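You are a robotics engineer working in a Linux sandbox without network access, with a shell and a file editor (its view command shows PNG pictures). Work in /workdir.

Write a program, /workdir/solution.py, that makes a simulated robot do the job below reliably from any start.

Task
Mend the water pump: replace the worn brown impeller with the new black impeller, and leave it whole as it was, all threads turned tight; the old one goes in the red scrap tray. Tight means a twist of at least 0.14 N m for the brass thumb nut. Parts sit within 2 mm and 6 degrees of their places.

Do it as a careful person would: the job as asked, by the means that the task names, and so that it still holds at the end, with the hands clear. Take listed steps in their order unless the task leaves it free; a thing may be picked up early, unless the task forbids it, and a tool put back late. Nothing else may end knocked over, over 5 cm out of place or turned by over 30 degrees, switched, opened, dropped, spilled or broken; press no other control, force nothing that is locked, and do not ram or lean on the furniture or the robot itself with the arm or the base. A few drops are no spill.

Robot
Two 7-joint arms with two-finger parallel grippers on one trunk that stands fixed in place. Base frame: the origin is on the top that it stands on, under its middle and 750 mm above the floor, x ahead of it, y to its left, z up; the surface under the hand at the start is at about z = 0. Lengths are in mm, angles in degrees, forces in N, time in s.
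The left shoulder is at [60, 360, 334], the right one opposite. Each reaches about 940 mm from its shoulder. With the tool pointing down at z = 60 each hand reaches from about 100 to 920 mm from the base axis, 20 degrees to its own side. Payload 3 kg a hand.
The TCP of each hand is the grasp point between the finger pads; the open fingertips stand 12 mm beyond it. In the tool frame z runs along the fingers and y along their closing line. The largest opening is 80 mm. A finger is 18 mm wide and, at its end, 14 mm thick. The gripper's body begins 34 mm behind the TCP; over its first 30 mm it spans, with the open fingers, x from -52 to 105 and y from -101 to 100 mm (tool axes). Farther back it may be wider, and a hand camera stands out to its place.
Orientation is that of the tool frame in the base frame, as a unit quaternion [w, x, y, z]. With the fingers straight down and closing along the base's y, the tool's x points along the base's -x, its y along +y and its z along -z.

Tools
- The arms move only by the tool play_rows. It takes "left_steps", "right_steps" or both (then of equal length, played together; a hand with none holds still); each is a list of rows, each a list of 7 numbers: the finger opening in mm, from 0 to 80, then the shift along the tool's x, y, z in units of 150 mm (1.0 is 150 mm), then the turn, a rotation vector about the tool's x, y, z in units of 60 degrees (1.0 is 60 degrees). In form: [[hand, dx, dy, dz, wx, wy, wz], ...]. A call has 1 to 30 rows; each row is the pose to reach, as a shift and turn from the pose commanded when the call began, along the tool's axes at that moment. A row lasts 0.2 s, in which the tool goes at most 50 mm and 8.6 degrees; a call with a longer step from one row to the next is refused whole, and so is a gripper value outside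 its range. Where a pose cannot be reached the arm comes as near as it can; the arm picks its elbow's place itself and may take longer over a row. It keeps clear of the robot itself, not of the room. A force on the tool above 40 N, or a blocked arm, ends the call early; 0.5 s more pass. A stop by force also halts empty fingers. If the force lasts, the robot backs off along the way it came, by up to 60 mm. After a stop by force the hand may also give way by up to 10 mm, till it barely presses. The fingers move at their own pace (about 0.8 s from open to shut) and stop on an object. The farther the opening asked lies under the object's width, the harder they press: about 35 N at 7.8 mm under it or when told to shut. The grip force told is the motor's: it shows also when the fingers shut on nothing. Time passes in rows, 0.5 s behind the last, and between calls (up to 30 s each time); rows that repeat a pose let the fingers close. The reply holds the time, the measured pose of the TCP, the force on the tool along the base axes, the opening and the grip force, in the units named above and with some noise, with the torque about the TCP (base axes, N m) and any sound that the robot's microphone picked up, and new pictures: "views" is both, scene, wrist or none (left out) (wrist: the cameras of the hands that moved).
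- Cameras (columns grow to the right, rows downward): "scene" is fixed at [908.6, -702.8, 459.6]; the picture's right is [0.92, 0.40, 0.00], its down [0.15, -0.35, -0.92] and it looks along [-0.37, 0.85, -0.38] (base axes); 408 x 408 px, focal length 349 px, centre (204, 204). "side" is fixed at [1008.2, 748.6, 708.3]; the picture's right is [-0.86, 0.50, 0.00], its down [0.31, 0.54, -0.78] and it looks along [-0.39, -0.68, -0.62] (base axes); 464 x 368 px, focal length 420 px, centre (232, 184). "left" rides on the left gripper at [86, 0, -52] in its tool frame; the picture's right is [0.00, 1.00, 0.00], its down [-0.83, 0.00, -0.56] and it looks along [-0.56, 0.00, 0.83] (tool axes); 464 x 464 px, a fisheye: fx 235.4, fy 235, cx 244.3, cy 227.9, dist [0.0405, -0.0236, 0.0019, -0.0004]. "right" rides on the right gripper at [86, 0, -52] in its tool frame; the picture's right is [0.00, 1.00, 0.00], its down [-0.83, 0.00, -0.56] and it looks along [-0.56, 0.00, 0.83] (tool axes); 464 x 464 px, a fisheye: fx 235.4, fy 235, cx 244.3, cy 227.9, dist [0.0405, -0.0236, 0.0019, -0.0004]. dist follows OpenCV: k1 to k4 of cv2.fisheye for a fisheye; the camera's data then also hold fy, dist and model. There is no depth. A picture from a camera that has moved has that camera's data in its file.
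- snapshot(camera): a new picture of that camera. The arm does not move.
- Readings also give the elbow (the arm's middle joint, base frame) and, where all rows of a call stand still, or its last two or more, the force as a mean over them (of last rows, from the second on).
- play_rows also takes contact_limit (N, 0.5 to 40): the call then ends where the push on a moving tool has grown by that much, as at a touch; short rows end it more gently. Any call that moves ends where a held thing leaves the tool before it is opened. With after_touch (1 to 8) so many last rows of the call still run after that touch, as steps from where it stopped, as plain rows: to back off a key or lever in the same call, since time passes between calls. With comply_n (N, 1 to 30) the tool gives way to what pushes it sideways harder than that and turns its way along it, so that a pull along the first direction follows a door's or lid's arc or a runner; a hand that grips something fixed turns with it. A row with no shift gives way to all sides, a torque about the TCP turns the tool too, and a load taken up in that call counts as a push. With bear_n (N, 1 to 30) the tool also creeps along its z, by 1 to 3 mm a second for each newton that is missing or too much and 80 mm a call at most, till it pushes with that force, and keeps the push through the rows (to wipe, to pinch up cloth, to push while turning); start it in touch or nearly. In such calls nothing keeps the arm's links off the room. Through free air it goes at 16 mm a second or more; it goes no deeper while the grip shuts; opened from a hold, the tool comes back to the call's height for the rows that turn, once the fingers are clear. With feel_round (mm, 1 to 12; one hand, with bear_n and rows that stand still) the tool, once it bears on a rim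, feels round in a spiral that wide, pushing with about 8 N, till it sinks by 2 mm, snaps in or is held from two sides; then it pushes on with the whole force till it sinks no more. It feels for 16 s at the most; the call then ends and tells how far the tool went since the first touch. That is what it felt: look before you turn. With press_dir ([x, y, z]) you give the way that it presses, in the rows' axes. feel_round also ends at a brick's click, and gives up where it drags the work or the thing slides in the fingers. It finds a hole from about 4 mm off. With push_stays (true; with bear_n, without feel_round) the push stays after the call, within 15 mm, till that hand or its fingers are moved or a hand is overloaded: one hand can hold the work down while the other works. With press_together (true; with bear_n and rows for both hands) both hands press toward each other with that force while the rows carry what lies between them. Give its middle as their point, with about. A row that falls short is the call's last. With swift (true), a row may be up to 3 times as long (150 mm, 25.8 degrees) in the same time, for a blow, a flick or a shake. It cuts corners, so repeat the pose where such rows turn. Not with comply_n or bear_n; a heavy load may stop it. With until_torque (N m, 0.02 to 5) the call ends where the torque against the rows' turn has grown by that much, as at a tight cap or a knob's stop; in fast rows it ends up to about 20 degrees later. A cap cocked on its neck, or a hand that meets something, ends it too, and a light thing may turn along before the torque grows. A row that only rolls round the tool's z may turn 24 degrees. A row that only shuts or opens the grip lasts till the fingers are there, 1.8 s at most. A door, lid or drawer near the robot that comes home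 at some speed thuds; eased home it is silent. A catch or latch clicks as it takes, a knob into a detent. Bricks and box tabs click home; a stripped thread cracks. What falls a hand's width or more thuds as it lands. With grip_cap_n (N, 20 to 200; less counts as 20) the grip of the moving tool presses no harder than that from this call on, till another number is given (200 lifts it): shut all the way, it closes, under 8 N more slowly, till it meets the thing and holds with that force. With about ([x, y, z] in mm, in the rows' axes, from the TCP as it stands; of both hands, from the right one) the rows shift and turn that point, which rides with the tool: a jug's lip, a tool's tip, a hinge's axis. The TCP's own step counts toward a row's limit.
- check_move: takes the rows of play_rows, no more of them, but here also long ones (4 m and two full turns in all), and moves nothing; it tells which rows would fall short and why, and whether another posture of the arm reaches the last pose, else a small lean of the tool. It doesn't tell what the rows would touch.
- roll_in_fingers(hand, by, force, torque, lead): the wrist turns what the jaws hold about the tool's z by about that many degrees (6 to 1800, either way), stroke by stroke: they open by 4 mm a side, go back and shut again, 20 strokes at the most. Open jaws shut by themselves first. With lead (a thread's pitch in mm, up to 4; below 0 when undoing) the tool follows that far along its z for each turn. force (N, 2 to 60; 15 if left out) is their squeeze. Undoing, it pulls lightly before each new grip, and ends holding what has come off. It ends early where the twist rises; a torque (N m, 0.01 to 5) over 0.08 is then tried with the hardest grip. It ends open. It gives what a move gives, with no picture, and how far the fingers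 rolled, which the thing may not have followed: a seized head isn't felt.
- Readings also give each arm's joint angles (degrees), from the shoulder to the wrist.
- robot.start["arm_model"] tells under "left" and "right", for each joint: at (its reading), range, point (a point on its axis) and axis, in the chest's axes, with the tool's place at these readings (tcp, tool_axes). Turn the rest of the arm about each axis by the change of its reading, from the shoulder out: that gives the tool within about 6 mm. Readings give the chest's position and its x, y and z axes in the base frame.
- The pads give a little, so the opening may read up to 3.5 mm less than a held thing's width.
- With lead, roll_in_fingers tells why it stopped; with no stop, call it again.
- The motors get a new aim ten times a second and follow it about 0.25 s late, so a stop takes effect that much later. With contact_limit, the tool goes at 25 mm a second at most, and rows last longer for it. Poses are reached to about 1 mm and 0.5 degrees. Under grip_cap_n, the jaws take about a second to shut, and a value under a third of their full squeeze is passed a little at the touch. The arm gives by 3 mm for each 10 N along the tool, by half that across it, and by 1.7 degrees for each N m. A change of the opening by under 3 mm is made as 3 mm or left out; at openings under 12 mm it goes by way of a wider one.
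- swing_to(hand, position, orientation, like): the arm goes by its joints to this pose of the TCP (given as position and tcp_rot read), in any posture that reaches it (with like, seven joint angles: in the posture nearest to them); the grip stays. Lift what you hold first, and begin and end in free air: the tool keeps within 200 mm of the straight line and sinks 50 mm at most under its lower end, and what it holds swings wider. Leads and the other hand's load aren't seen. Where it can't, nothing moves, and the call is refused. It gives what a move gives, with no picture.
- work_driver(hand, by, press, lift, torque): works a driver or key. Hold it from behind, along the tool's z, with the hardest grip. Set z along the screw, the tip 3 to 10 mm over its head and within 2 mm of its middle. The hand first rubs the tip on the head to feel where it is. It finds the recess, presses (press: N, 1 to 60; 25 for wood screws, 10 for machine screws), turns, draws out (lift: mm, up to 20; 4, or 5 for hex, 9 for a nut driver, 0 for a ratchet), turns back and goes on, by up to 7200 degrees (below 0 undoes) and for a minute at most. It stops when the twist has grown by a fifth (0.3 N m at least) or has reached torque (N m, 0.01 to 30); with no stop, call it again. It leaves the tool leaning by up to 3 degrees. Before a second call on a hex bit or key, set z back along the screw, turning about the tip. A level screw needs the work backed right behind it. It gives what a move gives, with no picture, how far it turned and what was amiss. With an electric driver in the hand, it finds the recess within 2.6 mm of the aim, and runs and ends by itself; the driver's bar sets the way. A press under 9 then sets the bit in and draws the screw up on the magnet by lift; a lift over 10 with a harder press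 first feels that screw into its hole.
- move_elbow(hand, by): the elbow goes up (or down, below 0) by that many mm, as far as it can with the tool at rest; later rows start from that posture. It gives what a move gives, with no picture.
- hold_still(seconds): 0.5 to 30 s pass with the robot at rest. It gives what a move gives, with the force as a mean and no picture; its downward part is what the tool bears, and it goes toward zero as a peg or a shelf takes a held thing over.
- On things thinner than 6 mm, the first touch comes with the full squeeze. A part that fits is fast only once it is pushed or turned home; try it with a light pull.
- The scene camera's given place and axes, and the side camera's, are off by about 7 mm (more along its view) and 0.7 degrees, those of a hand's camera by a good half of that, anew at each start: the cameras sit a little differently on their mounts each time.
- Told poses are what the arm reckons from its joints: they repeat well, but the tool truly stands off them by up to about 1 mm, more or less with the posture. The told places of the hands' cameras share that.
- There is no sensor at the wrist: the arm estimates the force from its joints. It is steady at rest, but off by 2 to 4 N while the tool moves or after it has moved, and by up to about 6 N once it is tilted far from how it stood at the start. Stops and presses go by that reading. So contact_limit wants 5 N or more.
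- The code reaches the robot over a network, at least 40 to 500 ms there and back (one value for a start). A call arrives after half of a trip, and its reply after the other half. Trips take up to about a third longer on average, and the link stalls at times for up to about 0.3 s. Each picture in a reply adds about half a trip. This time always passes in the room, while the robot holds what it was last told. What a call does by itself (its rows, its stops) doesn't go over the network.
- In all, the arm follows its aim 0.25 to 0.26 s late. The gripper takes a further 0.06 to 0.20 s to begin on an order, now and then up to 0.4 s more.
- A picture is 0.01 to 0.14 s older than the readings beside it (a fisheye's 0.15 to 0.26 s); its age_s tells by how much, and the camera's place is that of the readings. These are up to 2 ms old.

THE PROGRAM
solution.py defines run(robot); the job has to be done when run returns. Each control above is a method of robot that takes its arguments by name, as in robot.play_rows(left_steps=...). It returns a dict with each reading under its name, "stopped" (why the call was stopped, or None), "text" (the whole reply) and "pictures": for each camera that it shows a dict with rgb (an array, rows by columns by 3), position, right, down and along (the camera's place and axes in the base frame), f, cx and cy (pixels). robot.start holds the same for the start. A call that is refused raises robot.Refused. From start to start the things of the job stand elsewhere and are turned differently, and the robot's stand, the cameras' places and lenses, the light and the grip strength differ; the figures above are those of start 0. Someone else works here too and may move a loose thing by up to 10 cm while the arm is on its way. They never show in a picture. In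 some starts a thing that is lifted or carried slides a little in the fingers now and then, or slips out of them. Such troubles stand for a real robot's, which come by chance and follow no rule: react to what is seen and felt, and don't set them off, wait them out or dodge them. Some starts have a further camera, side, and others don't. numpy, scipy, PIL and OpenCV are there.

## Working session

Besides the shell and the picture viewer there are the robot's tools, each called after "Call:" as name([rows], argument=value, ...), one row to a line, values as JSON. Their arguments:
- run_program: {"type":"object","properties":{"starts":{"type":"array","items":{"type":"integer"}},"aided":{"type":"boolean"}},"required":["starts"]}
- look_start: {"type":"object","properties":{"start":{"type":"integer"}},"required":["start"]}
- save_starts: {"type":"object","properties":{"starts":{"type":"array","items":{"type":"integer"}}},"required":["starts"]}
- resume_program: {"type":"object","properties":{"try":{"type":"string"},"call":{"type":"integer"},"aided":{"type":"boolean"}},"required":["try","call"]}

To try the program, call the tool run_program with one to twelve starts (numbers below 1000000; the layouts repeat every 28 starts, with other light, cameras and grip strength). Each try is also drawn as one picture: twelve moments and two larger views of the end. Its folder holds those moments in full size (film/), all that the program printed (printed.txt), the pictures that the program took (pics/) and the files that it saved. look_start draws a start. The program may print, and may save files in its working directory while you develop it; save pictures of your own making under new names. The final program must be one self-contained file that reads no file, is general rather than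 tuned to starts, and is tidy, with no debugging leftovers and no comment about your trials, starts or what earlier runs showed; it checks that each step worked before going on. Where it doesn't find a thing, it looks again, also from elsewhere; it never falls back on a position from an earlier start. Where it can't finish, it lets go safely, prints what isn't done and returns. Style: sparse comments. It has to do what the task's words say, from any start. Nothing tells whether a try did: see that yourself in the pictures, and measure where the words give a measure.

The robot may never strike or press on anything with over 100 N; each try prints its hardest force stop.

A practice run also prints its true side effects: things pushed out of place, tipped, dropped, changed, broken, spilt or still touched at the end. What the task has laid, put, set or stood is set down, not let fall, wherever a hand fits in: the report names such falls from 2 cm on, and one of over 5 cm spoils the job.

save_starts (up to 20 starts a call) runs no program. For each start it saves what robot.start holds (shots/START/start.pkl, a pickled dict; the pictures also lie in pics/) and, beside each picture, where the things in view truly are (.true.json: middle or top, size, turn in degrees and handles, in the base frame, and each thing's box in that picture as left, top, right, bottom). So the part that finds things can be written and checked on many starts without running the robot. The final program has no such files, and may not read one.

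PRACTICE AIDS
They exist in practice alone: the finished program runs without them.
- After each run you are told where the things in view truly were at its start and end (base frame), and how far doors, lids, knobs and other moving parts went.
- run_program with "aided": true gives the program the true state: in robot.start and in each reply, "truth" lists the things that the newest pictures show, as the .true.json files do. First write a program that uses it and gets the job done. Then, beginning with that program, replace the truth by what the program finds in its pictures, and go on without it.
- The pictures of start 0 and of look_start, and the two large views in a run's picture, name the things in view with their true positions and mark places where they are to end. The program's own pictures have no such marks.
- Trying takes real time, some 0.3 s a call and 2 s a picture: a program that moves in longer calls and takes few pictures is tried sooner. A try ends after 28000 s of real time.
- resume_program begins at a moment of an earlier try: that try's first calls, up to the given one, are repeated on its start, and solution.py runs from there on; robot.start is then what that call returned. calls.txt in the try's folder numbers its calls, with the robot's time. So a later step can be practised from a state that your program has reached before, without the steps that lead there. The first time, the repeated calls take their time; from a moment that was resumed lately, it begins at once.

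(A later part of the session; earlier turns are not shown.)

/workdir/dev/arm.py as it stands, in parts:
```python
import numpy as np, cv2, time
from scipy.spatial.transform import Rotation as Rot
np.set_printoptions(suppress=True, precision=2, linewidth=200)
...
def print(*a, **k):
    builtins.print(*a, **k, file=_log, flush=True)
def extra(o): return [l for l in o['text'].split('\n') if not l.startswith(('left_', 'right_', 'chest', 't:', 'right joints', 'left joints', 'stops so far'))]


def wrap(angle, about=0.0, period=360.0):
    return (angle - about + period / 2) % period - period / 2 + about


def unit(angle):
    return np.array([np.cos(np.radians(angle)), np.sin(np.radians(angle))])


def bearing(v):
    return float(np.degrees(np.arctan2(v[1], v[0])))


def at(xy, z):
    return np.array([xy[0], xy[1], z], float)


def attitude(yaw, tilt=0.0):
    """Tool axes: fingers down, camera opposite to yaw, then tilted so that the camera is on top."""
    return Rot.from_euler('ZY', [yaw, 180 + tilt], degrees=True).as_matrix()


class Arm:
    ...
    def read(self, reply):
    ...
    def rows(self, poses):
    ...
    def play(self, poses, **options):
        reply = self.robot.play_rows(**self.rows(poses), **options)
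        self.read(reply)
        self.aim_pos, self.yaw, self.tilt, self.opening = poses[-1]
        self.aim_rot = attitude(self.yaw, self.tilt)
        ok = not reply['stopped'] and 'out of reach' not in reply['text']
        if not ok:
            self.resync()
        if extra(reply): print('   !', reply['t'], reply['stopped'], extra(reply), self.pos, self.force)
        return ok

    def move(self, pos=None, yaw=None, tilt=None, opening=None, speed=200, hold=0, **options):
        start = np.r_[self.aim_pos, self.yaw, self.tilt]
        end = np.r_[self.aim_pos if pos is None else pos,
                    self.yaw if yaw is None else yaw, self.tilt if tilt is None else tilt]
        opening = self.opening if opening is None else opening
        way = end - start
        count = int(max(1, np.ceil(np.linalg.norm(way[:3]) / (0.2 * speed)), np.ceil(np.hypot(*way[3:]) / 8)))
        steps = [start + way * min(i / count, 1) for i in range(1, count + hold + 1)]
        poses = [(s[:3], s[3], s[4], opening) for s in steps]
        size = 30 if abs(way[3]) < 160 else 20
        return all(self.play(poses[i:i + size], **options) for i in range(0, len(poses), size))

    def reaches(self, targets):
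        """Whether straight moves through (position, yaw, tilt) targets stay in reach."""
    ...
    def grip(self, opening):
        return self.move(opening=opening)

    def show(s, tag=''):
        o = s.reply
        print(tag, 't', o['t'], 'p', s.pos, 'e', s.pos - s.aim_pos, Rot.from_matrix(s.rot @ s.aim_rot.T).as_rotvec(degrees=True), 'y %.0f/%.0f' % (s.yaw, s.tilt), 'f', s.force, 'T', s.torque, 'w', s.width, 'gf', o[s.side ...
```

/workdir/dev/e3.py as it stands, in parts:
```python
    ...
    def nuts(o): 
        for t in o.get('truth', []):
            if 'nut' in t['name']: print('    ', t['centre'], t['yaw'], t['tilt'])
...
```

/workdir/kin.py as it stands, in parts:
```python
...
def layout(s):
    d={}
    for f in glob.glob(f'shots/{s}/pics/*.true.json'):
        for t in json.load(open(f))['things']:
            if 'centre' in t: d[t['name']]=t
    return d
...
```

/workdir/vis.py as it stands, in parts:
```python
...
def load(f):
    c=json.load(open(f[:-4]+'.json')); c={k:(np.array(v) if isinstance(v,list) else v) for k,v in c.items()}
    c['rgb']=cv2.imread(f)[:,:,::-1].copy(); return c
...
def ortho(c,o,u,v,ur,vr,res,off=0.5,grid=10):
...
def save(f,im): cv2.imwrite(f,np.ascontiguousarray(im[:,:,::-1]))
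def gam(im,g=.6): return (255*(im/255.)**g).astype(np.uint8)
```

View /workdir/tmp/a.png

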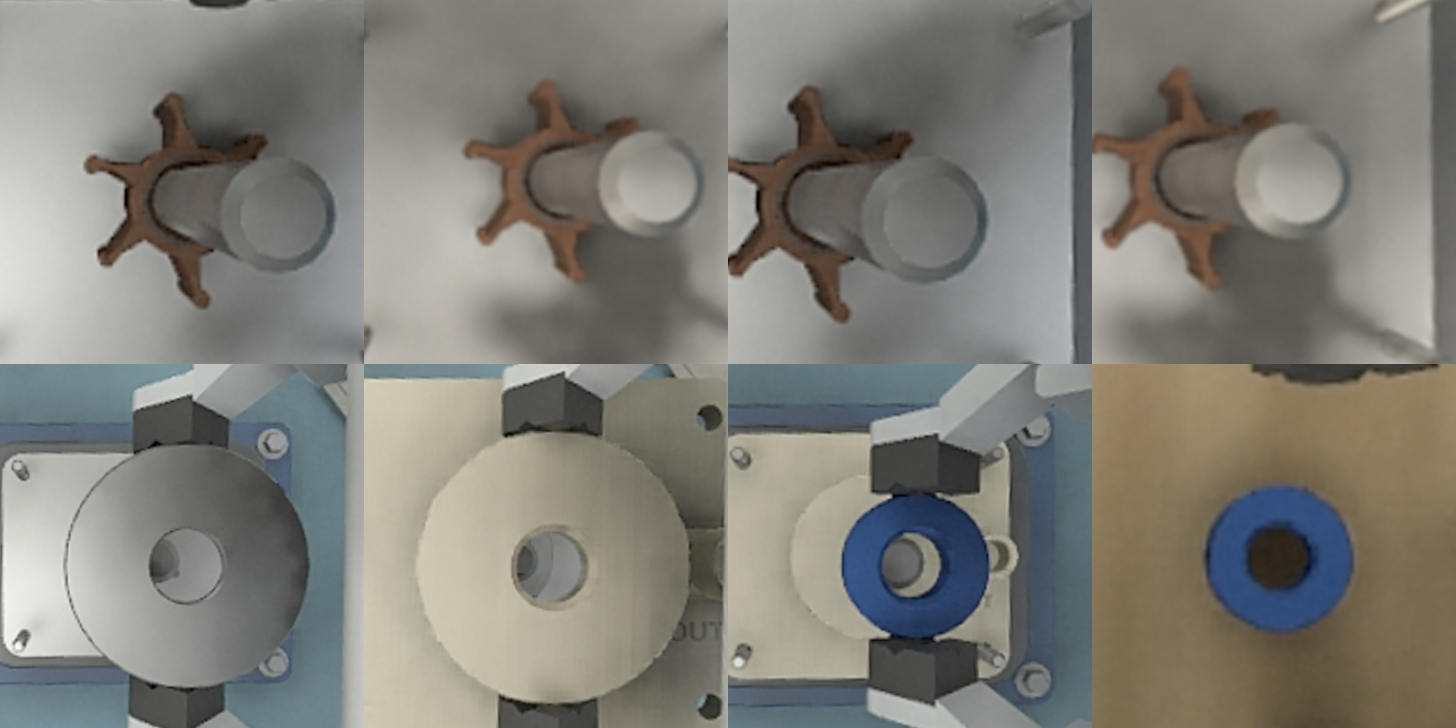

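```bash
cd /workdir && cat > tmp/z.py <<'EOF'
import sys; sys.path.insert(0,'.')
from vis import *
import glob
def o(f,P,yaw,z,r=40,r2=40,res=.22,grid=10):
    c=load(f); u=np.array([np.cos(np.radians(yaw)),np.sin(np.radians(yaw)),0]); v=np.array([u[1],-u[0],0])
    return gam(ortho(c,[P[0],P[1],z],u,v,(-r,r),(-r2,r2),res,grid=grid),.7)
f0=sorted(glob.glob('runs/011_start19/pics/*right.png')); f2=sorted(glob.glob('runs/011_start4/pics/*right.png'))
a=o(f2[30],(546,15),163,42,115,90,.32); b=o(f2[30],(546,15),163,12,115,90,.32)
ims=[cv2.resize(load(f0[i])['rgb'],(360,360),interpolation=cv2.INTER_AREA) for i in (1,3,5,7)]
top=np.hstack([a,b]); bot=np.hstack(ims)
save('tmp/a.png',np.vstack([top,bot[:,:top.shape[1]]]))
EOF
python3 tmp/z.py
```

```text
(no output)
```

View /workdir/tmp/a.png

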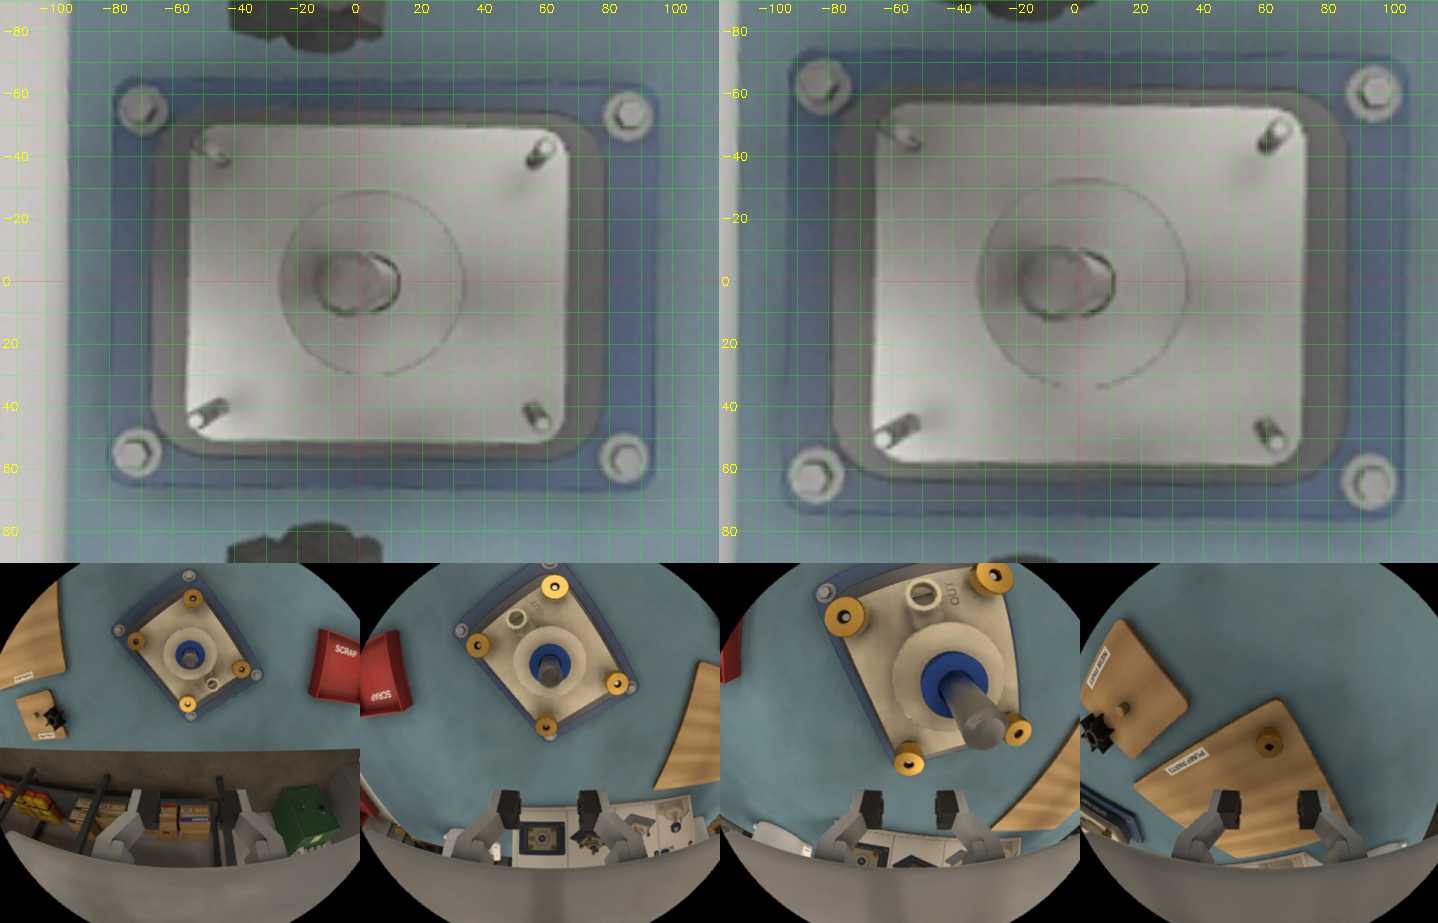

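```bash
cd /workdir && cat > dev/world.py <<'EOF'


# ---------------------------------------------------------------- things and free room

TILT = 45.0
BOARD_TOP, SEAT, FLANGE_TOP, DOME_TOP, SHAFT_TOP = 9.0, 42.0, 49.0, 76.0, 125.0
STUDS = [(-50, 40), (-50, -40), (50, -40), (50, 40)]

# radius and height, the TCP's height over the underside, the opening to approach with, the seat on the pump
Kind = namedtuple('Kind', 'radius height hold opening seat')
KINDS = {'nut': Kind(11, 20, 20, 34, FLANGE_TOP), 'ring': Kind(16, 10, 16.5, 46, DOME_TOP),
         'housing': Kind(30, 34, 31, 78, SEAT), 'cup': Kind(27, 25, 17, 70, SEAT),
         'worn impeller': Kind(24, 22, 17, 64, SEAT), 'new impeller': Kind(24, 22, 17, 64, SEAT)}


class Thing:
    def __init__(self, name, xy=(0, 0), z=0.0, yaw=0.0):
        self.name, self.xy, self.z, self.yaw = name, np.array(xy, float), z, yaw
        self.kind = KINDS.get(name)

    def local(self, u, v):
        return self.xy + u * unit(self.yaw) + v * unit(self.yaw + 90)

    def solids(self):
        """Upright blocks (u, v, half length, half width, rounding, top) that bound the thing."""
        if self.name == 'pump':
            return [(0, 0, 100, 75, 0, 20), (0, 0, 76, 58, 0, SEAT), (0, 0, 0, 0, 7, SHAFT_TOP)] + \
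                   [(u, v, 0, 0, 3, 64) for u, v in STUDS]
        if self.name == 'housing':
            return [(0, 0, 61, 51, 0, 7), (0, 0, 0, 0, 30, 34), (46, 0, 0, 0, 8, 34)]
        if self.name in ('pump board', 'part board'):
            return [(0, 0, 130, 120, 0, BOARD_TOP)] if self.name == 'pump board' else \
                   [(0, 0, 60, 60, 0, BOARD_TOP), (0, 0, 0, 0, 7, 21)]
        if self.name == 'tray':
            return [(s * 73, 0, 2, 60, 0, 30) for s in (-1, 1)] + [(0, s * 58, 75, 2, 0, 30) for s in (-1, 1)]
        return [(0, 0, 0, 0, self.kind.radius, self.kind.height)]

    def height(self, xy, margin):
        d = xy - self.xy
        u, v, top = d @ unit(self.yaw), d @ unit(self.yaw + 90), np.zeros(xy.shape[:-1])
        for cu, cv, hu, hv, radius, z in self.solids():
            away = np.hypot(np.maximum(abs(u - cu) - hu, 0), np.maximum(abs(v - cv) - hv, 0))
            top = np.where(away <= radius + margin, np.maximum(top, self.z + z), top)
        return top


def skyline(things, xy, margin):
    """Height of whatever stands within margin of these places; the leaflet leans before the trunk."""
    top = np.where(abs(xy[..., 1]) < 310, np.clip((305 + margin - xy[..., 0]) * 1.4, 0, 270), 0.0)
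    for thing in things:
        top = np.maximum(top, thing.height(xy, margin))
    return top


def hand_points(opening):
    """Points on the fingers, the palm, the wrist and the camera, in tool axes."""
    half = opening / 2
    fingers = [(x, s * (half + out), z) for s in (-1, 1) for x in (-9, 0, 9) for out, z in
               ((0, 12), (7, 12), (14, 12), (0, 2), (14, 2), (0, -7), (16, -7), (22, -16), (28, -25))]
    palm = [(x, y, z) for y in range(-100, 101, 8) for x, z in
            ((22, -34), (8, -34), (-6, -34), (-20, -34), (-20, -50), (-20, -66), (-20, -82))]
    box = [(x, y, z) for y in (-16, -5, 5, 16) for x, z in
           ((-30, -42), (-41, -42), (-52, -42), (-52, -57), (-52, -72), (-52, -87))]
    camera = [(x, y, z) for y in (-20, -7, 7, 20) for x, z in ((75, -47), (87, -47), (99, -47), (110, -47), (110, -86))]
    wrist = [(*(55 * unit(a)), z) for a in range(0, 360, 30) for z in (-100, -130, -160)]
    return np.array(fingers + palm + box + camera + wrist, float)


def lowest_height(things, xy, yaw, tilt, opening, margin, load=None):
    """The lowest TCP height at which the hand, and a load given in tool axes, touch nothing."""
    points = hand_points(opening) if load is None else np.vstack([hand_points(opening), load])
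    points = points @ attitude(yaw, tilt).T
    return np.max(skyline(things, np.asarray(xy)[..., None, :] + points[:, :2], margin) - points[:, 2], axis=-1)
EOF
cat > dev/job1.py <<'EOF'


class Lost(Exception):
    pass


TRUE = {'pump': 'water pump base', 'nut': 'brass thumb nut', 'ring': 'blue slinger ring', 'housing': 'cream pump housing', 'cup': 'steel liner cup',
        'worn impeller': 'worn brown impeller', 'new impeller': 'black impeller', 'tray': 'red scrap tray', 'pump board': 'pump board', 'part board': 'new part board'}
SPOTS = {'ring': (60, -45), 'housing': (-50, -15), 'cup': (45, 38), 'worn impeller': (-40, 88), 'new impeller': (-40, 88)}


class Job:
    def __init__(self, robot):
        self.robot = robot
        self.right, self.left = Arm(robot, 'right'), Arm(robot, 'left')
        self.things = []
        self.count = 0

    def snap(self, arm, tag):
        o = self.robot.snapshot(camera=arm.side)
        self.seen = [t for t in o.get('truth', []) if 'centre' in t]
        self.count += 1
        META.append({'n': self.count, 'tag': tag, 'side': arm.side, 'pos': list(arm.pos), 'rot': arm.rot.tolist(), 'w': arm.width, 't': arm.reply['t'],
                     'truth': [{k: t[k] for k in ('name', 'centre', 'yaw', 'tilt', 'foot_top_z')} for t in self.seen]})
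        json.dump(META, open('meta.json', 'w'))

    def update(self, thing, seen=None):
        c = [t for t in (seen or self.seen) if t['name'] == TRUE[thing.name]]
        if thing.name == 'nut':
            c = [t for t in c if all(np.hypot(*(n.xy - t['centre'][:2])) > 8 for n in self.nuts if n is not thing and n in self.things)]
        if not c:
            print('   not seen', thing.name); return False
        t = min(c, key=lambda t: np.hypot(*(thing.xy - t['centre'][:2])))
        moved = np.hypot(*(thing.xy - t['centre'][:2]))
        if moved > 3 and thing.xy[0]: print('   MOVED', thing.name, thing.xy, t['centre'], t['yaw'], t['tilt'])
        thing.xy, thing.z, thing.yaw, thing.tip = np.array(t['centre'][:2]), t['foot_top_z'][0], t['yaw'], t['tilt']
        if 'impeller' in thing.name: thing.yaw += 38
        return True

    def others(self, part):
        return [t for t in self.things if t is not part]

    def travel(self, arm, goal, yaw, tilt, opening=None, load=None):
        """Goes to the goal, rising on the way as far as the things in between demand."""
        opening = arm.opening if opening is None else opening
        start, end = np.r_[arm.aim_pos, arm.yaw, arm.tilt], np.r_[goal, yaw, tilt]
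        way = end - start
        count = int(max(1, np.ceil(np.hypot(*way[:2]) / 38), np.ceil(abs(way[2]) / 30), np.ceil(np.hypot(*way[3:]) / 8)))
        path = np.linspace(start, end, 2 * count + 1)
        need = np.array([lowest_height(self.things, p[:2], p[3], p[4], max(opening, arm.opening), 14, load) + 12 for p in path])
        need = maximum_filter1d(need, 5)
        index = np.arange(len(path))
        path[:, 2] = np.max(np.maximum(need, path[:, 2]) - 14 * abs(index[:, None] - index), axis=1)
        if path[0, 2] > start[2] + 1 and not arm.move(path[0, :3], speed=150):
            return False
        return arm.follow([(p[:3], p[3], p[4], opening) for p in path[2::2]])

    def load(self, arm, part):
        edge = [part.local(u + su * (hu + r), v + sv * (hv + r)) for u, v, hu, hv, r, _ in part.solids()
                for su in (-1, -.5, 0, .5, 1) for sv in (-1, -.5, 0, .5, 1)]
        return (np.array([at(p, part.z) for p in edge]) - arm.aim_pos) @ arm.aim_rot

    def park(self, arm):
        arm.move(at(arm.aim_pos, max(arm.aim_pos[2], 220)))
        arm.move([480, 560 * arm.sign, 340], 0, 0, 80)

    def ease(self, arm, z, limit=12):
        """Down to z, slowly, and no farther than a touch."""
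        return arm.move(at(arm.aim_pos, z), speed=25, contact_limit=limit)

    def holding(self, arm, part):
        return abs(arm.width - (2 * part.kind.radius - 1)) < (2.5 if 'impeller' not in part.name else 14)

    def spot(self, part, wish, yaw, tilt):
        grid = np.array([(u, v) for u in range(-110, 111, 5) for v in range(-100, 101, 5)], float)
        rim = np.array([(u + su * (hu + r), v + sv * (hv + r)) for u, v, hu, hv, r, _ in part.solids() for su in (-1, 0, 1) for sv in (-1, 0, 1)])
        for shift in grid[np.argsort(np.hypot(*(grid - wish).T))]:
            xy = self.board.xy + shift
            if np.all(self.board.height(xy + rim, 0) > 0) and skyline(self.others(part), xy + rim, 10).max() <= BOARD_TOP and \
                    lowest_height(self.others(part), xy - (2 * unit(yaw + 180) if tilt else 0), yaw, tilt, part.kind.opening, 3) < BOARD_TOP + part.kind.hold - 1:
                if np.hypot(*(shift - wish)) > 0: print('   spot', part.name, wish, shift)
                return xy
        raise Lost('no room for the ' + part.name)

    def lift(self, arm, part, z):
        ok = arm.move(at(arm.aim_pos, arm.aim_pos[2] + z - part.z), speed=60) and self.holding(arm, part)
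        if not ok:
            self.slipped(arm, part)
        return ok

    def slipped(self, arm, part):
        arm.show('   SLIP ' + part.name)
        arm.grip(80 if part.name != 'nut' else 34)
        self.snap(arm, 'slip0 ' + part.name)
        arm.move(at(arm.aim_pos, 170)); self.snap(arm, 'slip1 ' + part.name)
        self.things.append(part)
        self.update(part)
        print('   lies at', part.xy, part.z, part.yaw, part.tip, 'pump', self.pump.xy)
        if part.tip > 30:
            for yaw in (-40, 80, 200):
                arm.move(at(part.xy + 50 * unit(yaw), 150), yaw, 20); self.snap(arm, 'toppled ' + part.name)
            raise Lost('toppled')

    def set_down(self, arm, part, load, xy, yaw, floor=BOARD_TOP):
        """Carries the held part to xy and sets it down there."""
        rise = -np.min((load @ arm.aim_rot.T)[:, 2])
        turn = yaw - arm.yaw
        goal = xy + (2 * unit(yaw) if arm.tilt > 10 else 0)
        part.xy = xy
        if not (self.travel(arm, at(goal, floor + rise + 40), yaw, round(arm.tilt / 45) * 45, load=load) and arm.move(at(goal, floor + rise + 14), speed=100) and self.holding(arm, part)):
            self.slipped(arm, part); return False
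        self.ease(arm, floor + rise - 1)
        arm.show('  put ' + part.name)
        part.z, part.yaw = floor, part.yaw + turn
        self.things.append(part)
        arm.grip(part.kind.opening)
        arm.move(at(goal, arm.aim_pos[2] + 55), speed=150)
        self.snap(arm, 'put ' + part.name); self.update(part)
        return True

    def take(self, arm, part, yaws, tilt):
        """Grips the part where it lies; returns its outline in tool axes."""
        for attempt in range(4):
            before = part.xy
            hold = part.z + part.kind.hold
            off = lambda yaw: part.xy + (2 * unit(yaw) if tilt else 0)
            cost = lambda yaw: max(0, lowest_height(self.others(part), off(yaw), yaw, tilt, part.kind.opening, 1) - hold + 0.5)
            for yaw in sorted(yaws(), key=cost):
                if arm.reaches([(*off(yaw), hold + 100, yaw, tilt), (*off(yaw), hold, yaw, tilt)]): break
            else:
                raise Lost('out of reach')
            if cost(yaw): print('   tight', part.name, cost(yaw))
            self.travel(arm, at(off(yaw), hold + 45), yaw, tilt, part.kind.opening)
            self.snap(arm, 'take ' + part.name); self.update(part); self.update(self.pump)
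            if np.hypot(*(part.xy - before)) > 8: continue
            arm.move(at(off(yaw), hold + 25), speed=100)
            if self.ease(arm, hold):
                arm.grip(0); arm.show('  took ' + part.name)
                if self.holding(arm, part):
                    self.things.remove(part)
                    return self.load(arm, part)
            arm.grip(part.kind.opening); arm.move(at(arm.aim_pos, hold + 45))
        raise Lost('could not take ' + part.name)

    def on_shaft(self, part):
        return np.hypot(*(part.xy - self.pump.xy)) < 5

    def pump_yaws(self, extra=0):
        middle = bearing(self.pump.xy - self.right.shoulder)
        yaws = [self.pump.yaw + extra + 180 * k for k in range(-3, 4)]
        return sorted([y for y in yaws if -150 <= y - middle <= 225], key=lambda y: abs(y - middle - 10))

    def free_yaws(self, arm, part, first, step, wish=0):
        middle = bearing(part.xy - arm.shoulder) - 45 * arm.sign
        return sorted([y for y in wrap(first + np.arange(0, 360, step), middle) if abs(y - middle) < 155], key=lambda y: abs(y - wish))

    def remove(self, part):
        arm = self.right
        for attempt in range(4):
            if not self.on_shaft(part): return
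            skew = wrap(part.yaw - self.pump.yaw - 90, 0, 60) if 'impeller' in part.name else 0
            load = self.take(arm, part, lambda: self.pump_yaws(skew), TILT)
            part.grip_yaw = arm.yaw - self.pump.yaw
            if self.lift(arm, part, SHAFT_TOP + 8):
                self.snap(arm, 'held ' + part.name)
                self.set_down(arm, part, load, self.spot(part, SPOTS[part.name], 0, TILT), 0)

    def fit(self, part, grip_yaw):
        arm = self.right
        for attempt in range(4):
            if self.on_shaft(part): return
            if 'impeller' in part.name: yaws = lambda: self.free_yaws(arm, part, part.yaw + 90, 60)
            elif part.name == 'housing': yaws = lambda: self.free_yaws(arm, part, part.yaw + round(grip_yaw / 180) * 180, 360)
            else: yaws = lambda: self.free_yaws(arm, part, 0, 20)
            load = self.take(arm, part, yaws, TILT)
            if not self.lift(arm, part, part.z + 20): continue
            yaw = self.pump.yaw + grip_yaw
            top = SHAFT_TOP + 8 + part.kind.hold
            if not (self.travel(arm, at(self.pump.xy + 2 * unit(yaw), top), yaw, TILT, load=load) and arm.move(at(arm.aim_pos, top), speed=100, hold=1) and self.holding(arm, part)):
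                part.xy = arm.pos[:2]; self.slipped(arm, part); continue
            self.snap(arm, 'over ' + part.name); self.update(self.pump); part.xy = arm.pos[:2] - 2 * unit(yaw); self.update(part)
            print('  held off', part.xy - self.pump.xy, part.z - SHAFT_TOP - 8, wrap(part.yaw - self.pump.yaw), part.tip)
            arm.move(at(arm.aim_pos[:2] + self.pump.xy - part.xy, top), speed=40)
            self.ease(arm, top - 16, 10); self.snap(arm, 'entered ' + part.name)
            self.ease(arm, part.kind.seat + part.kind.hold - 2, 10)
            arm.show('  fitted %s short %.1f' % (part.name, arm.pos[2] - part.kind.seat - part.kind.hold))
            self.things.append(part)
            arm.grip(part.kind.opening); arm.move(at(arm.aim_pos, arm.aim_pos[2] + 45), speed=80)
            self.snap(arm, 'fitted ' + part.name); self.update(part); self.update(self.pump)
            print('  now', part.xy - self.pump.xy, part.z, wrap(part.yaw - self.pump.yaw), part.tip)

    def nut_yaw(self, xy):
        """The middle of a span of yaws that keeps the hand off the shaft and the outlet, and its side."""
        arm, outward = self.right, bearing(xy - self.pump.xy)
        corner = wrap(outward - self.pump.yaw)
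        middle = bearing(xy - arm.shoulder) + 45
        options = [(wrap(outward + far + side * 37, middle), side, far)
                   for far in (0, 180) for side in ([np.sign(corner)] if abs(corner) < 90 else [1, -1])]
        return min(options, key=lambda o: 10 * max(0, abs(o[0] - middle) - 130) + o[2] / 2 + abs(o[0] - 45) / 10)[:2]

    def spin(self, xy, sense):
        """Spins a loose nut by stroking it with both open fingers; sense 1 undoes."""
        arm = self.right
        loop = [(-10, -2.8 * sense), (10, -2.8 * sense), (10, 2.8 * sense), (-10, 2.8 * sense)]
        return arm.play([(at(xy, 72) + arm.aim_rot @ [x, y, 0], arm.yaw, 0, 24) for x, y in [(-10, 0)] + loop * 7 + [(0, 0)]])

    def undo(self, nut, wish):
        arm = self.right
        for attempt in range(4):
            if np.hypot(*(nut.xy - self.pump.local(*nut.stud))) > 5: return
            yaw, side = self.nut_yaw(nut.xy)
            self.travel(arm, at(nut.xy, 125), yaw - 17, 0, 32)
            self.snap(arm, 'take nut'); self.update(self.pump); self.update(nut)
            xy = nut.xy
            arm.move(at(xy, 90), speed=100); self.ease(arm, 72)
            free = False
            for round_ in range(6):
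                for stroke in range(2 if round_ == 0 and attempt == 0 else 0):
                    arm.move(at(xy, 72), yaw - 17, opening=27); arm.grip(0); arm.move(yaw=yaw + 17); arm.grip(27)
                if round_ or attempt == 0:
                    arm.move(at(xy, 72), yaw - 5 * side, opening=27)
                    for _ in range(4 if round_ == 0 else 1): self.spin(xy, 1)
                arm.move(at(xy, 75.5)); arm.grip(0)
                xy, low = arm.pos[:2], arm.pos[2]
                arm.move(at(arm.aim_pos, 79.5), speed=20, hold=1)
                free = arm.pos[2] - low > 2.4
                print('  pull', arm.reply['t'], round_, arm.pos[2] - low, arm.pos - arm.aim_pos, arm.force)
                if free: break
                arm.move(at(arm.aim_pos, 75.5)); arm.grip(27)
            if not free: raise Lost('nut stuck')
            self.things.remove(nut); nut.z = 59.5
            load = self.load(arm, nut)
            if self.lift(arm, nut, 90):
                self.snap(arm, 'held nut')
                self.set_down(arm, nut, load, self.spot(nut, wish, 0, 0), 0)

    def screw(self, nut):
        arm = self.right
        for attempt in range(4):
            xy = self.pump.local(*nut.stud)
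            yaw, side = self.nut_yaw(xy)
            if np.hypot(*(nut.xy - xy)) > 4:
                load = self.take(arm, nut, lambda: self.free_yaws(arm, nut, 0, 20), 0)
                if not self.lift(arm, nut, nut.z + 20): continue
                if not (self.travel(arm, at(xy, 112), yaw - 5 * side, 0, load=load) and arm.move(at(xy, 112), speed=100, hold=1) and self.holding(arm, nut)):
                    nut.xy = arm.pos[:2]; self.slipped(arm, nut); continue
                self.snap(arm, 'over nut'); self.update(self.pump); nut.xy = arm.pos[:2]; self.update(nut)
                xy = self.pump.local(*nut.stud)
                print('  held off', nut.xy - arm.pos[:2], nut.z - 92, nut.tip)
                arm.move(at(xy, 90), speed=80)
                self.ease(arm, 74, 10); arm.show('  on stud')
                self.things.append(nut); nut.xy = xy
            arm.grip(27); arm.move(at(xy, 72), speed=40)
            for round_ in range(6):
                arm.move(at(xy, 72), yaw - 5 * side, opening=27)
                for _ in range(4 if round_ == 0 else 1): self.spin(xy, -1)
                twist = []
                for stroke in range(3 if nut.stud[0] < 0 else 5):
                    arm.move(at(xy, 72), yaw + 17, opening=27); arm.grip(0); xy = arm.pos[:2]
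                    arm.move(yaw=yaw - 17, hold=3); twist.append(arm.torque[2]); gf = arm.reply['right_gripper_force']; arm.grip(27)
                    self.snap(arm, 'tight nut'); self.update(nut); twist += [nut.z, round(wrap(nut.yaw - self.pump.yaw))]
                print('  twist', arm.reply['t'], round_, twist, gf)
                if twist[-3] > 0.2: break
            arm.move(at(xy, 125), opening=32, speed=100)
            self.snap(arm, 'fitted nut'); self.update(self.pump)
            return

    def scrap(self, part):
        arm = self.left
        self.park(self.right)
        for attempt in range(4):
            if np.hypot(*(part.xy - self.tray.xy)) < 60: break
            load = self.take(arm, part, lambda: self.free_yaws(arm, part, part.yaw + 90, 60, -60), 0)
            if self.lift(arm, part, part.z + 20):
                if not self.travel(arm, at(self.tray.xy, 130), 0, 0, load=load):
                    part.xy = arm.pos[:2]; self.slipped(arm, part); continue
                self.snap(arm, 'over tray'); self.update(self.tray)
                self.set_down(arm, part, load, self.tray.xy, 0, 4)
        self.park(arm)

    def lay_out(self, part):
        arm = self.right
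        for attempt in range(4):
            if self.board.height(part.xy, -30) > 0 or np.all(abs(part.xy - self.board.xy) < 100): return
            load = self.take(arm, part, lambda: self.free_yaws(arm, part, part.yaw + 90, 60), 0)
            if self.lift(arm, part, part.z + 25):
                self.snap(arm, 'held ' + part.name)
                self.set_down(arm, part, load, self.spot(part, SPOTS[part.name], 0, TILT), 0)

    def work(self):
        arm = self.right
        start = [t for t in self.robot.start['truth'] if 'centre' in t]
        self.pump, self.board, self.tray = Thing('pump'), Thing('pump board'), Thing('tray')
        ring, housing, cup, worn, new, small = (Thing(n) for n in ('ring', 'housing', 'cup', 'worn impeller', 'new impeller', 'part board'))
        for t in (self.pump, self.board, self.tray, ring, housing, new, small): self.update(t, start)
        self.board.yaw -= 90
        self.nuts = [Thing('nut', self.pump.local(*s), 49) for s in STUDS]
        for n, s in zip(self.nuts, STUDS): n.stud = s
        self.things = [self.pump, self.board, self.tray, ring, housing, new, small] + self.nuts
        self.left.move([540, 380, 300], 0, 15); self.snap(self.left, 'survey')
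        self.park(self.left)
        for y in (-320, 20):
            arm.move([540, y, 300], 0, 15); self.snap(arm, 'survey')
        for yaw, tilt, ahead, z in ((-40, 30, 10, 200), (80, 10, 50, 160), (190, 10, 50, 160)):
            arm.move(at(self.pump.xy + ahead * unit(yaw), z), yaw, tilt); self.snap(arm, 'calibrate')
        for nut, x in zip(self.nuts, (90, 40, -10, -60)): self.undo(nut, (x, -95))
        self.remove(ring); self.remove(housing)
        for part in (cup, worn):
            part.xy, part.z, part.yaw = self.pump.xy, SEAT, self.pump.yaw + 38
            self.things.append(part); self.remove(part)
        self.scrap(worn)
        self.lay_out(new)
        self.fit(new, worn.grip_yaw)
        for part in (cup, housing, ring): self.fit(part, part.grip_yaw)
        for nut in self.nuts[::-1]: self.screw(nut)
        self.travel(arm, at(self.pump.xy, 200), 0, 30); self.snap(arm, 'final')
        self.park(arm)


META = []
def run(robot):
    import traceback
    try: Job(robot).work()
    except Exception:
        print(traceback.format_exc()); builtins.print(traceback.format_exc()[-200:])
EOF
python3 - <<'EOF'
s=open('/workdir/dev/arm.py').read()
s=s.replace("import numpy as np, cv2, time\n","import numpy as np, cv2, time, json\nfrom collections import namedtuple\nfrom scipy.ndimage import maximum_filter1d\n")
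s=s.replace('''        poses = [(s[:3], s[3], s[4], opening) for s in steps]
        size = 30 if abs(way[3]) < 160 else 20
        return all(self.play(poses[i:i + size], **options) for i in range(0, len(poses), size))
''','''        return self.follow([(s[:3], s[3], s[4], opening) for s in steps], **options)

    def follow(self, poses, **options):
        size = 30 if abs(poses[-1][1] - self.yaw) < 160 else 20
        return all(self.play(poses[i:i + size], **options) for i in range(0, len(poses), size))
''')
s=s.replace("print('   !', reply['t'], reply['stopped'], extra(reply), self.pos, self.force)","print('   !', reply['t'], [e[:110] for e in extra(reply)], self.pos, self.force)")
open('/workdir/dev/arm.py','w').write(s)
EOF
cat dev/arm.py dev/world.py dev/job1.py > solution.py
cat > dev/fake.py <<'EOF'
# kinematic stand-in for the robot, to catch coding errors without the simulator
import sys, pickle, copy, numpy as np, importlib.util, os
from scipy.spatial.transform import Rotation as Rot
sys.path.insert(0,'/workdir'); from kin import layout
class R:
    class Refused(Exception): pass
    def __init__(s,n):
        import glob,json
        s.start=pickle.load(open(f'/workdir/shots/{n}/start.pkl','rb')); d=layout(n); s.T=[t for k,t in d.items() if 'nut' not in k]
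        b=d['water pump base']; c,sn=np.cos(np.radians(b['yaw'])),np.sin(np.radians(b['yaw']))
        for u,v in [(-50,40),(-50,-40),(50,-40),(50,40)]: s.T.append(dict(name='brass thumb nut',centre=[b['centre'][0]+u*c-v*sn,b['centre'][1]+u*sn+v*c,59],yaw=0,tilt=0,foot_top_z=[49,69],size=[22,22,20]))
        for k,h,w in (('steel liner cup',25,54),('worn brown impeller',22,48)): s.T.append(dict(name=k,centre=[*b['centre'][:2],54],yaw=b['yaw'],tilt=0,foot_top_z=[42,42+h],size=[w,w,h]))
        s.start['truth']=s.T; s.o={k:copy.copy(v) for k,v in s.start.items()}; s.held=None; s.o['text']=''; s.o['stopped']=None
        s.P={h:np.array(s.o[h+'_position'],float) for h in('left','right')}; s.R={h:Rot.from_quat(np.roll(s.o[h+'_tcp_rot'],-1)) for h in('left','right')}
    def snapshot(s,camera): return {'truth':copy.deepcopy(s.T)}
    def check_move(s,**k): return {'text':'every row is in reach'}
    def play_rows(s,**k):
        h='left' if 'left_steps' in k else 'right'; rows=np.array(k[h+'_steps']); assert len(rows)<=30
        lp,lr=np.zeros(3),Rot.identity()
        for r in rows:
            p,q=r[1:4]*150,Rot.from_rotvec(r[4:]*60,degrees=True)
            assert np.linalg.norm(p-lp)<=50 and np.degrees((lr.inv()*q).magnitude())<=8.6,(p,lp,r); lp,lr=p,q
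        d=s.R[h].apply(lp); s.P[h]=s.P[h]+d; old=s.R[h]; s.R[h]=old*lr; s.o['t']=round(s.o['t']+.2*len(rows)+.8,1); w=rows[-1][0]
        if s.held is not None:
            t=s.held; t['centre']=list(np.array(t['centre'])+d); t['foot_top_z']=[z+d[2] for z in t['foot_top_z']]; t['yaw']+=(s.R[h]*old.inv()).as_euler('zyx',degrees=True)[0]
        if w>0: s.held=None
        elif s.held is None:
            c=[t for t in s.T if np.hypot(*(np.array(t['centre'])-s.P[h])[:2])<6 and 'base' not in t['name'] and 'board' not in t['name']]
            s.held=max(c,key=lambda t:t['foot_top_z'][1])
        if s.held is not None: w={122:60,43:48}.get(s.held['size'][0],s.held['size'][0])-1
        s.o[h+'_position']=list(s.P[h]); s.o[h+'_tcp_rot']=list(np.roll(s.R[h].as_quat(),1)); s.o[h+'_gripper_width']=w; s.o[h+'_ft_torque']=[0,0,.3]
        return dict(s.o)
if __name__=='__main__':
    r=R(int(sys.argv[1])); os.chdir('/workdir/tmp')
    sp=importlib.util.spec_from_file_location('s','/workdir/solution.py'); m=importlib.util.module_from_spec(sp); sp.loader.exec_module(m); m.run(r); print('t',r.o['t'])
EOF
for s in 0 21 17; do python3 dev/fake.py $s; grep -i "spot\|tight\|Error\|not seen" tmp/log.txt | cut -c1-150 | head; done
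```

```text
t 790.8
   spot cup (45, 38) [55. 40.]
   spot worn impeller (-40, 88) [-40.  95.]
   spot new impeller (-40, 88) [-40.  95.]
   tight nut 7.105427357601002e-14
   tight nut 8.526512829121202e-14
   tight nut 7.105427357601002e-14
   tight nut 7.105427357601002e-14
t 751.2
   spot cup (45, 38) [50. 40.]
   spot worn impeller (-40, 88) [-40.  95.]
   tight new impeller 7.5
   spot new impeller (-40, 88) [-40.  95.]
   tight nut 4.263256414560601e-14
   tight nut 2.842170943040401e-14
   tight nut 4.263256414560601e-14
   tight nut 4.263256414560601e-14
t 772.0
   spot cup (45, 38) [55. 40.]
   spot worn impeller (-40, 88) [-40.  95.]
   tight new impeller 7.4999999999999964
   spot new impeller (-40, 88) [-40.  95.]
   tight nut 5.684341886080802e-14
   tight nut 7.105427357601002e-14
   tight nut 4.263256414560601e-14
   tight nut 1.0658141036401503e-14
```

```bash
cd /workdir && python3 - <<'EOF'
s=open('dev/job1.py').read()
s=s.replace("        if 'impeller' in thing.name: thing.yaw += 38\n","        if 'impeller' in thing.name: thing.yaw += 38\n        if thing.tip > 3: thing.z = t['centre'][2] - thing.kind.height / 2\n")
s=s.replace("if cost(yaw): print","if cost(yaw) > .1: print")
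open('dev/job1.py','w').write(s)
EOF
cat dev/arm.py dev/world.py dev/job1.py > solution.py; python3 dev/fake.py 21; grep -i "tight\|Error\|not seen" tmp/log.txt | head -3
```

```text
t 751.0
```

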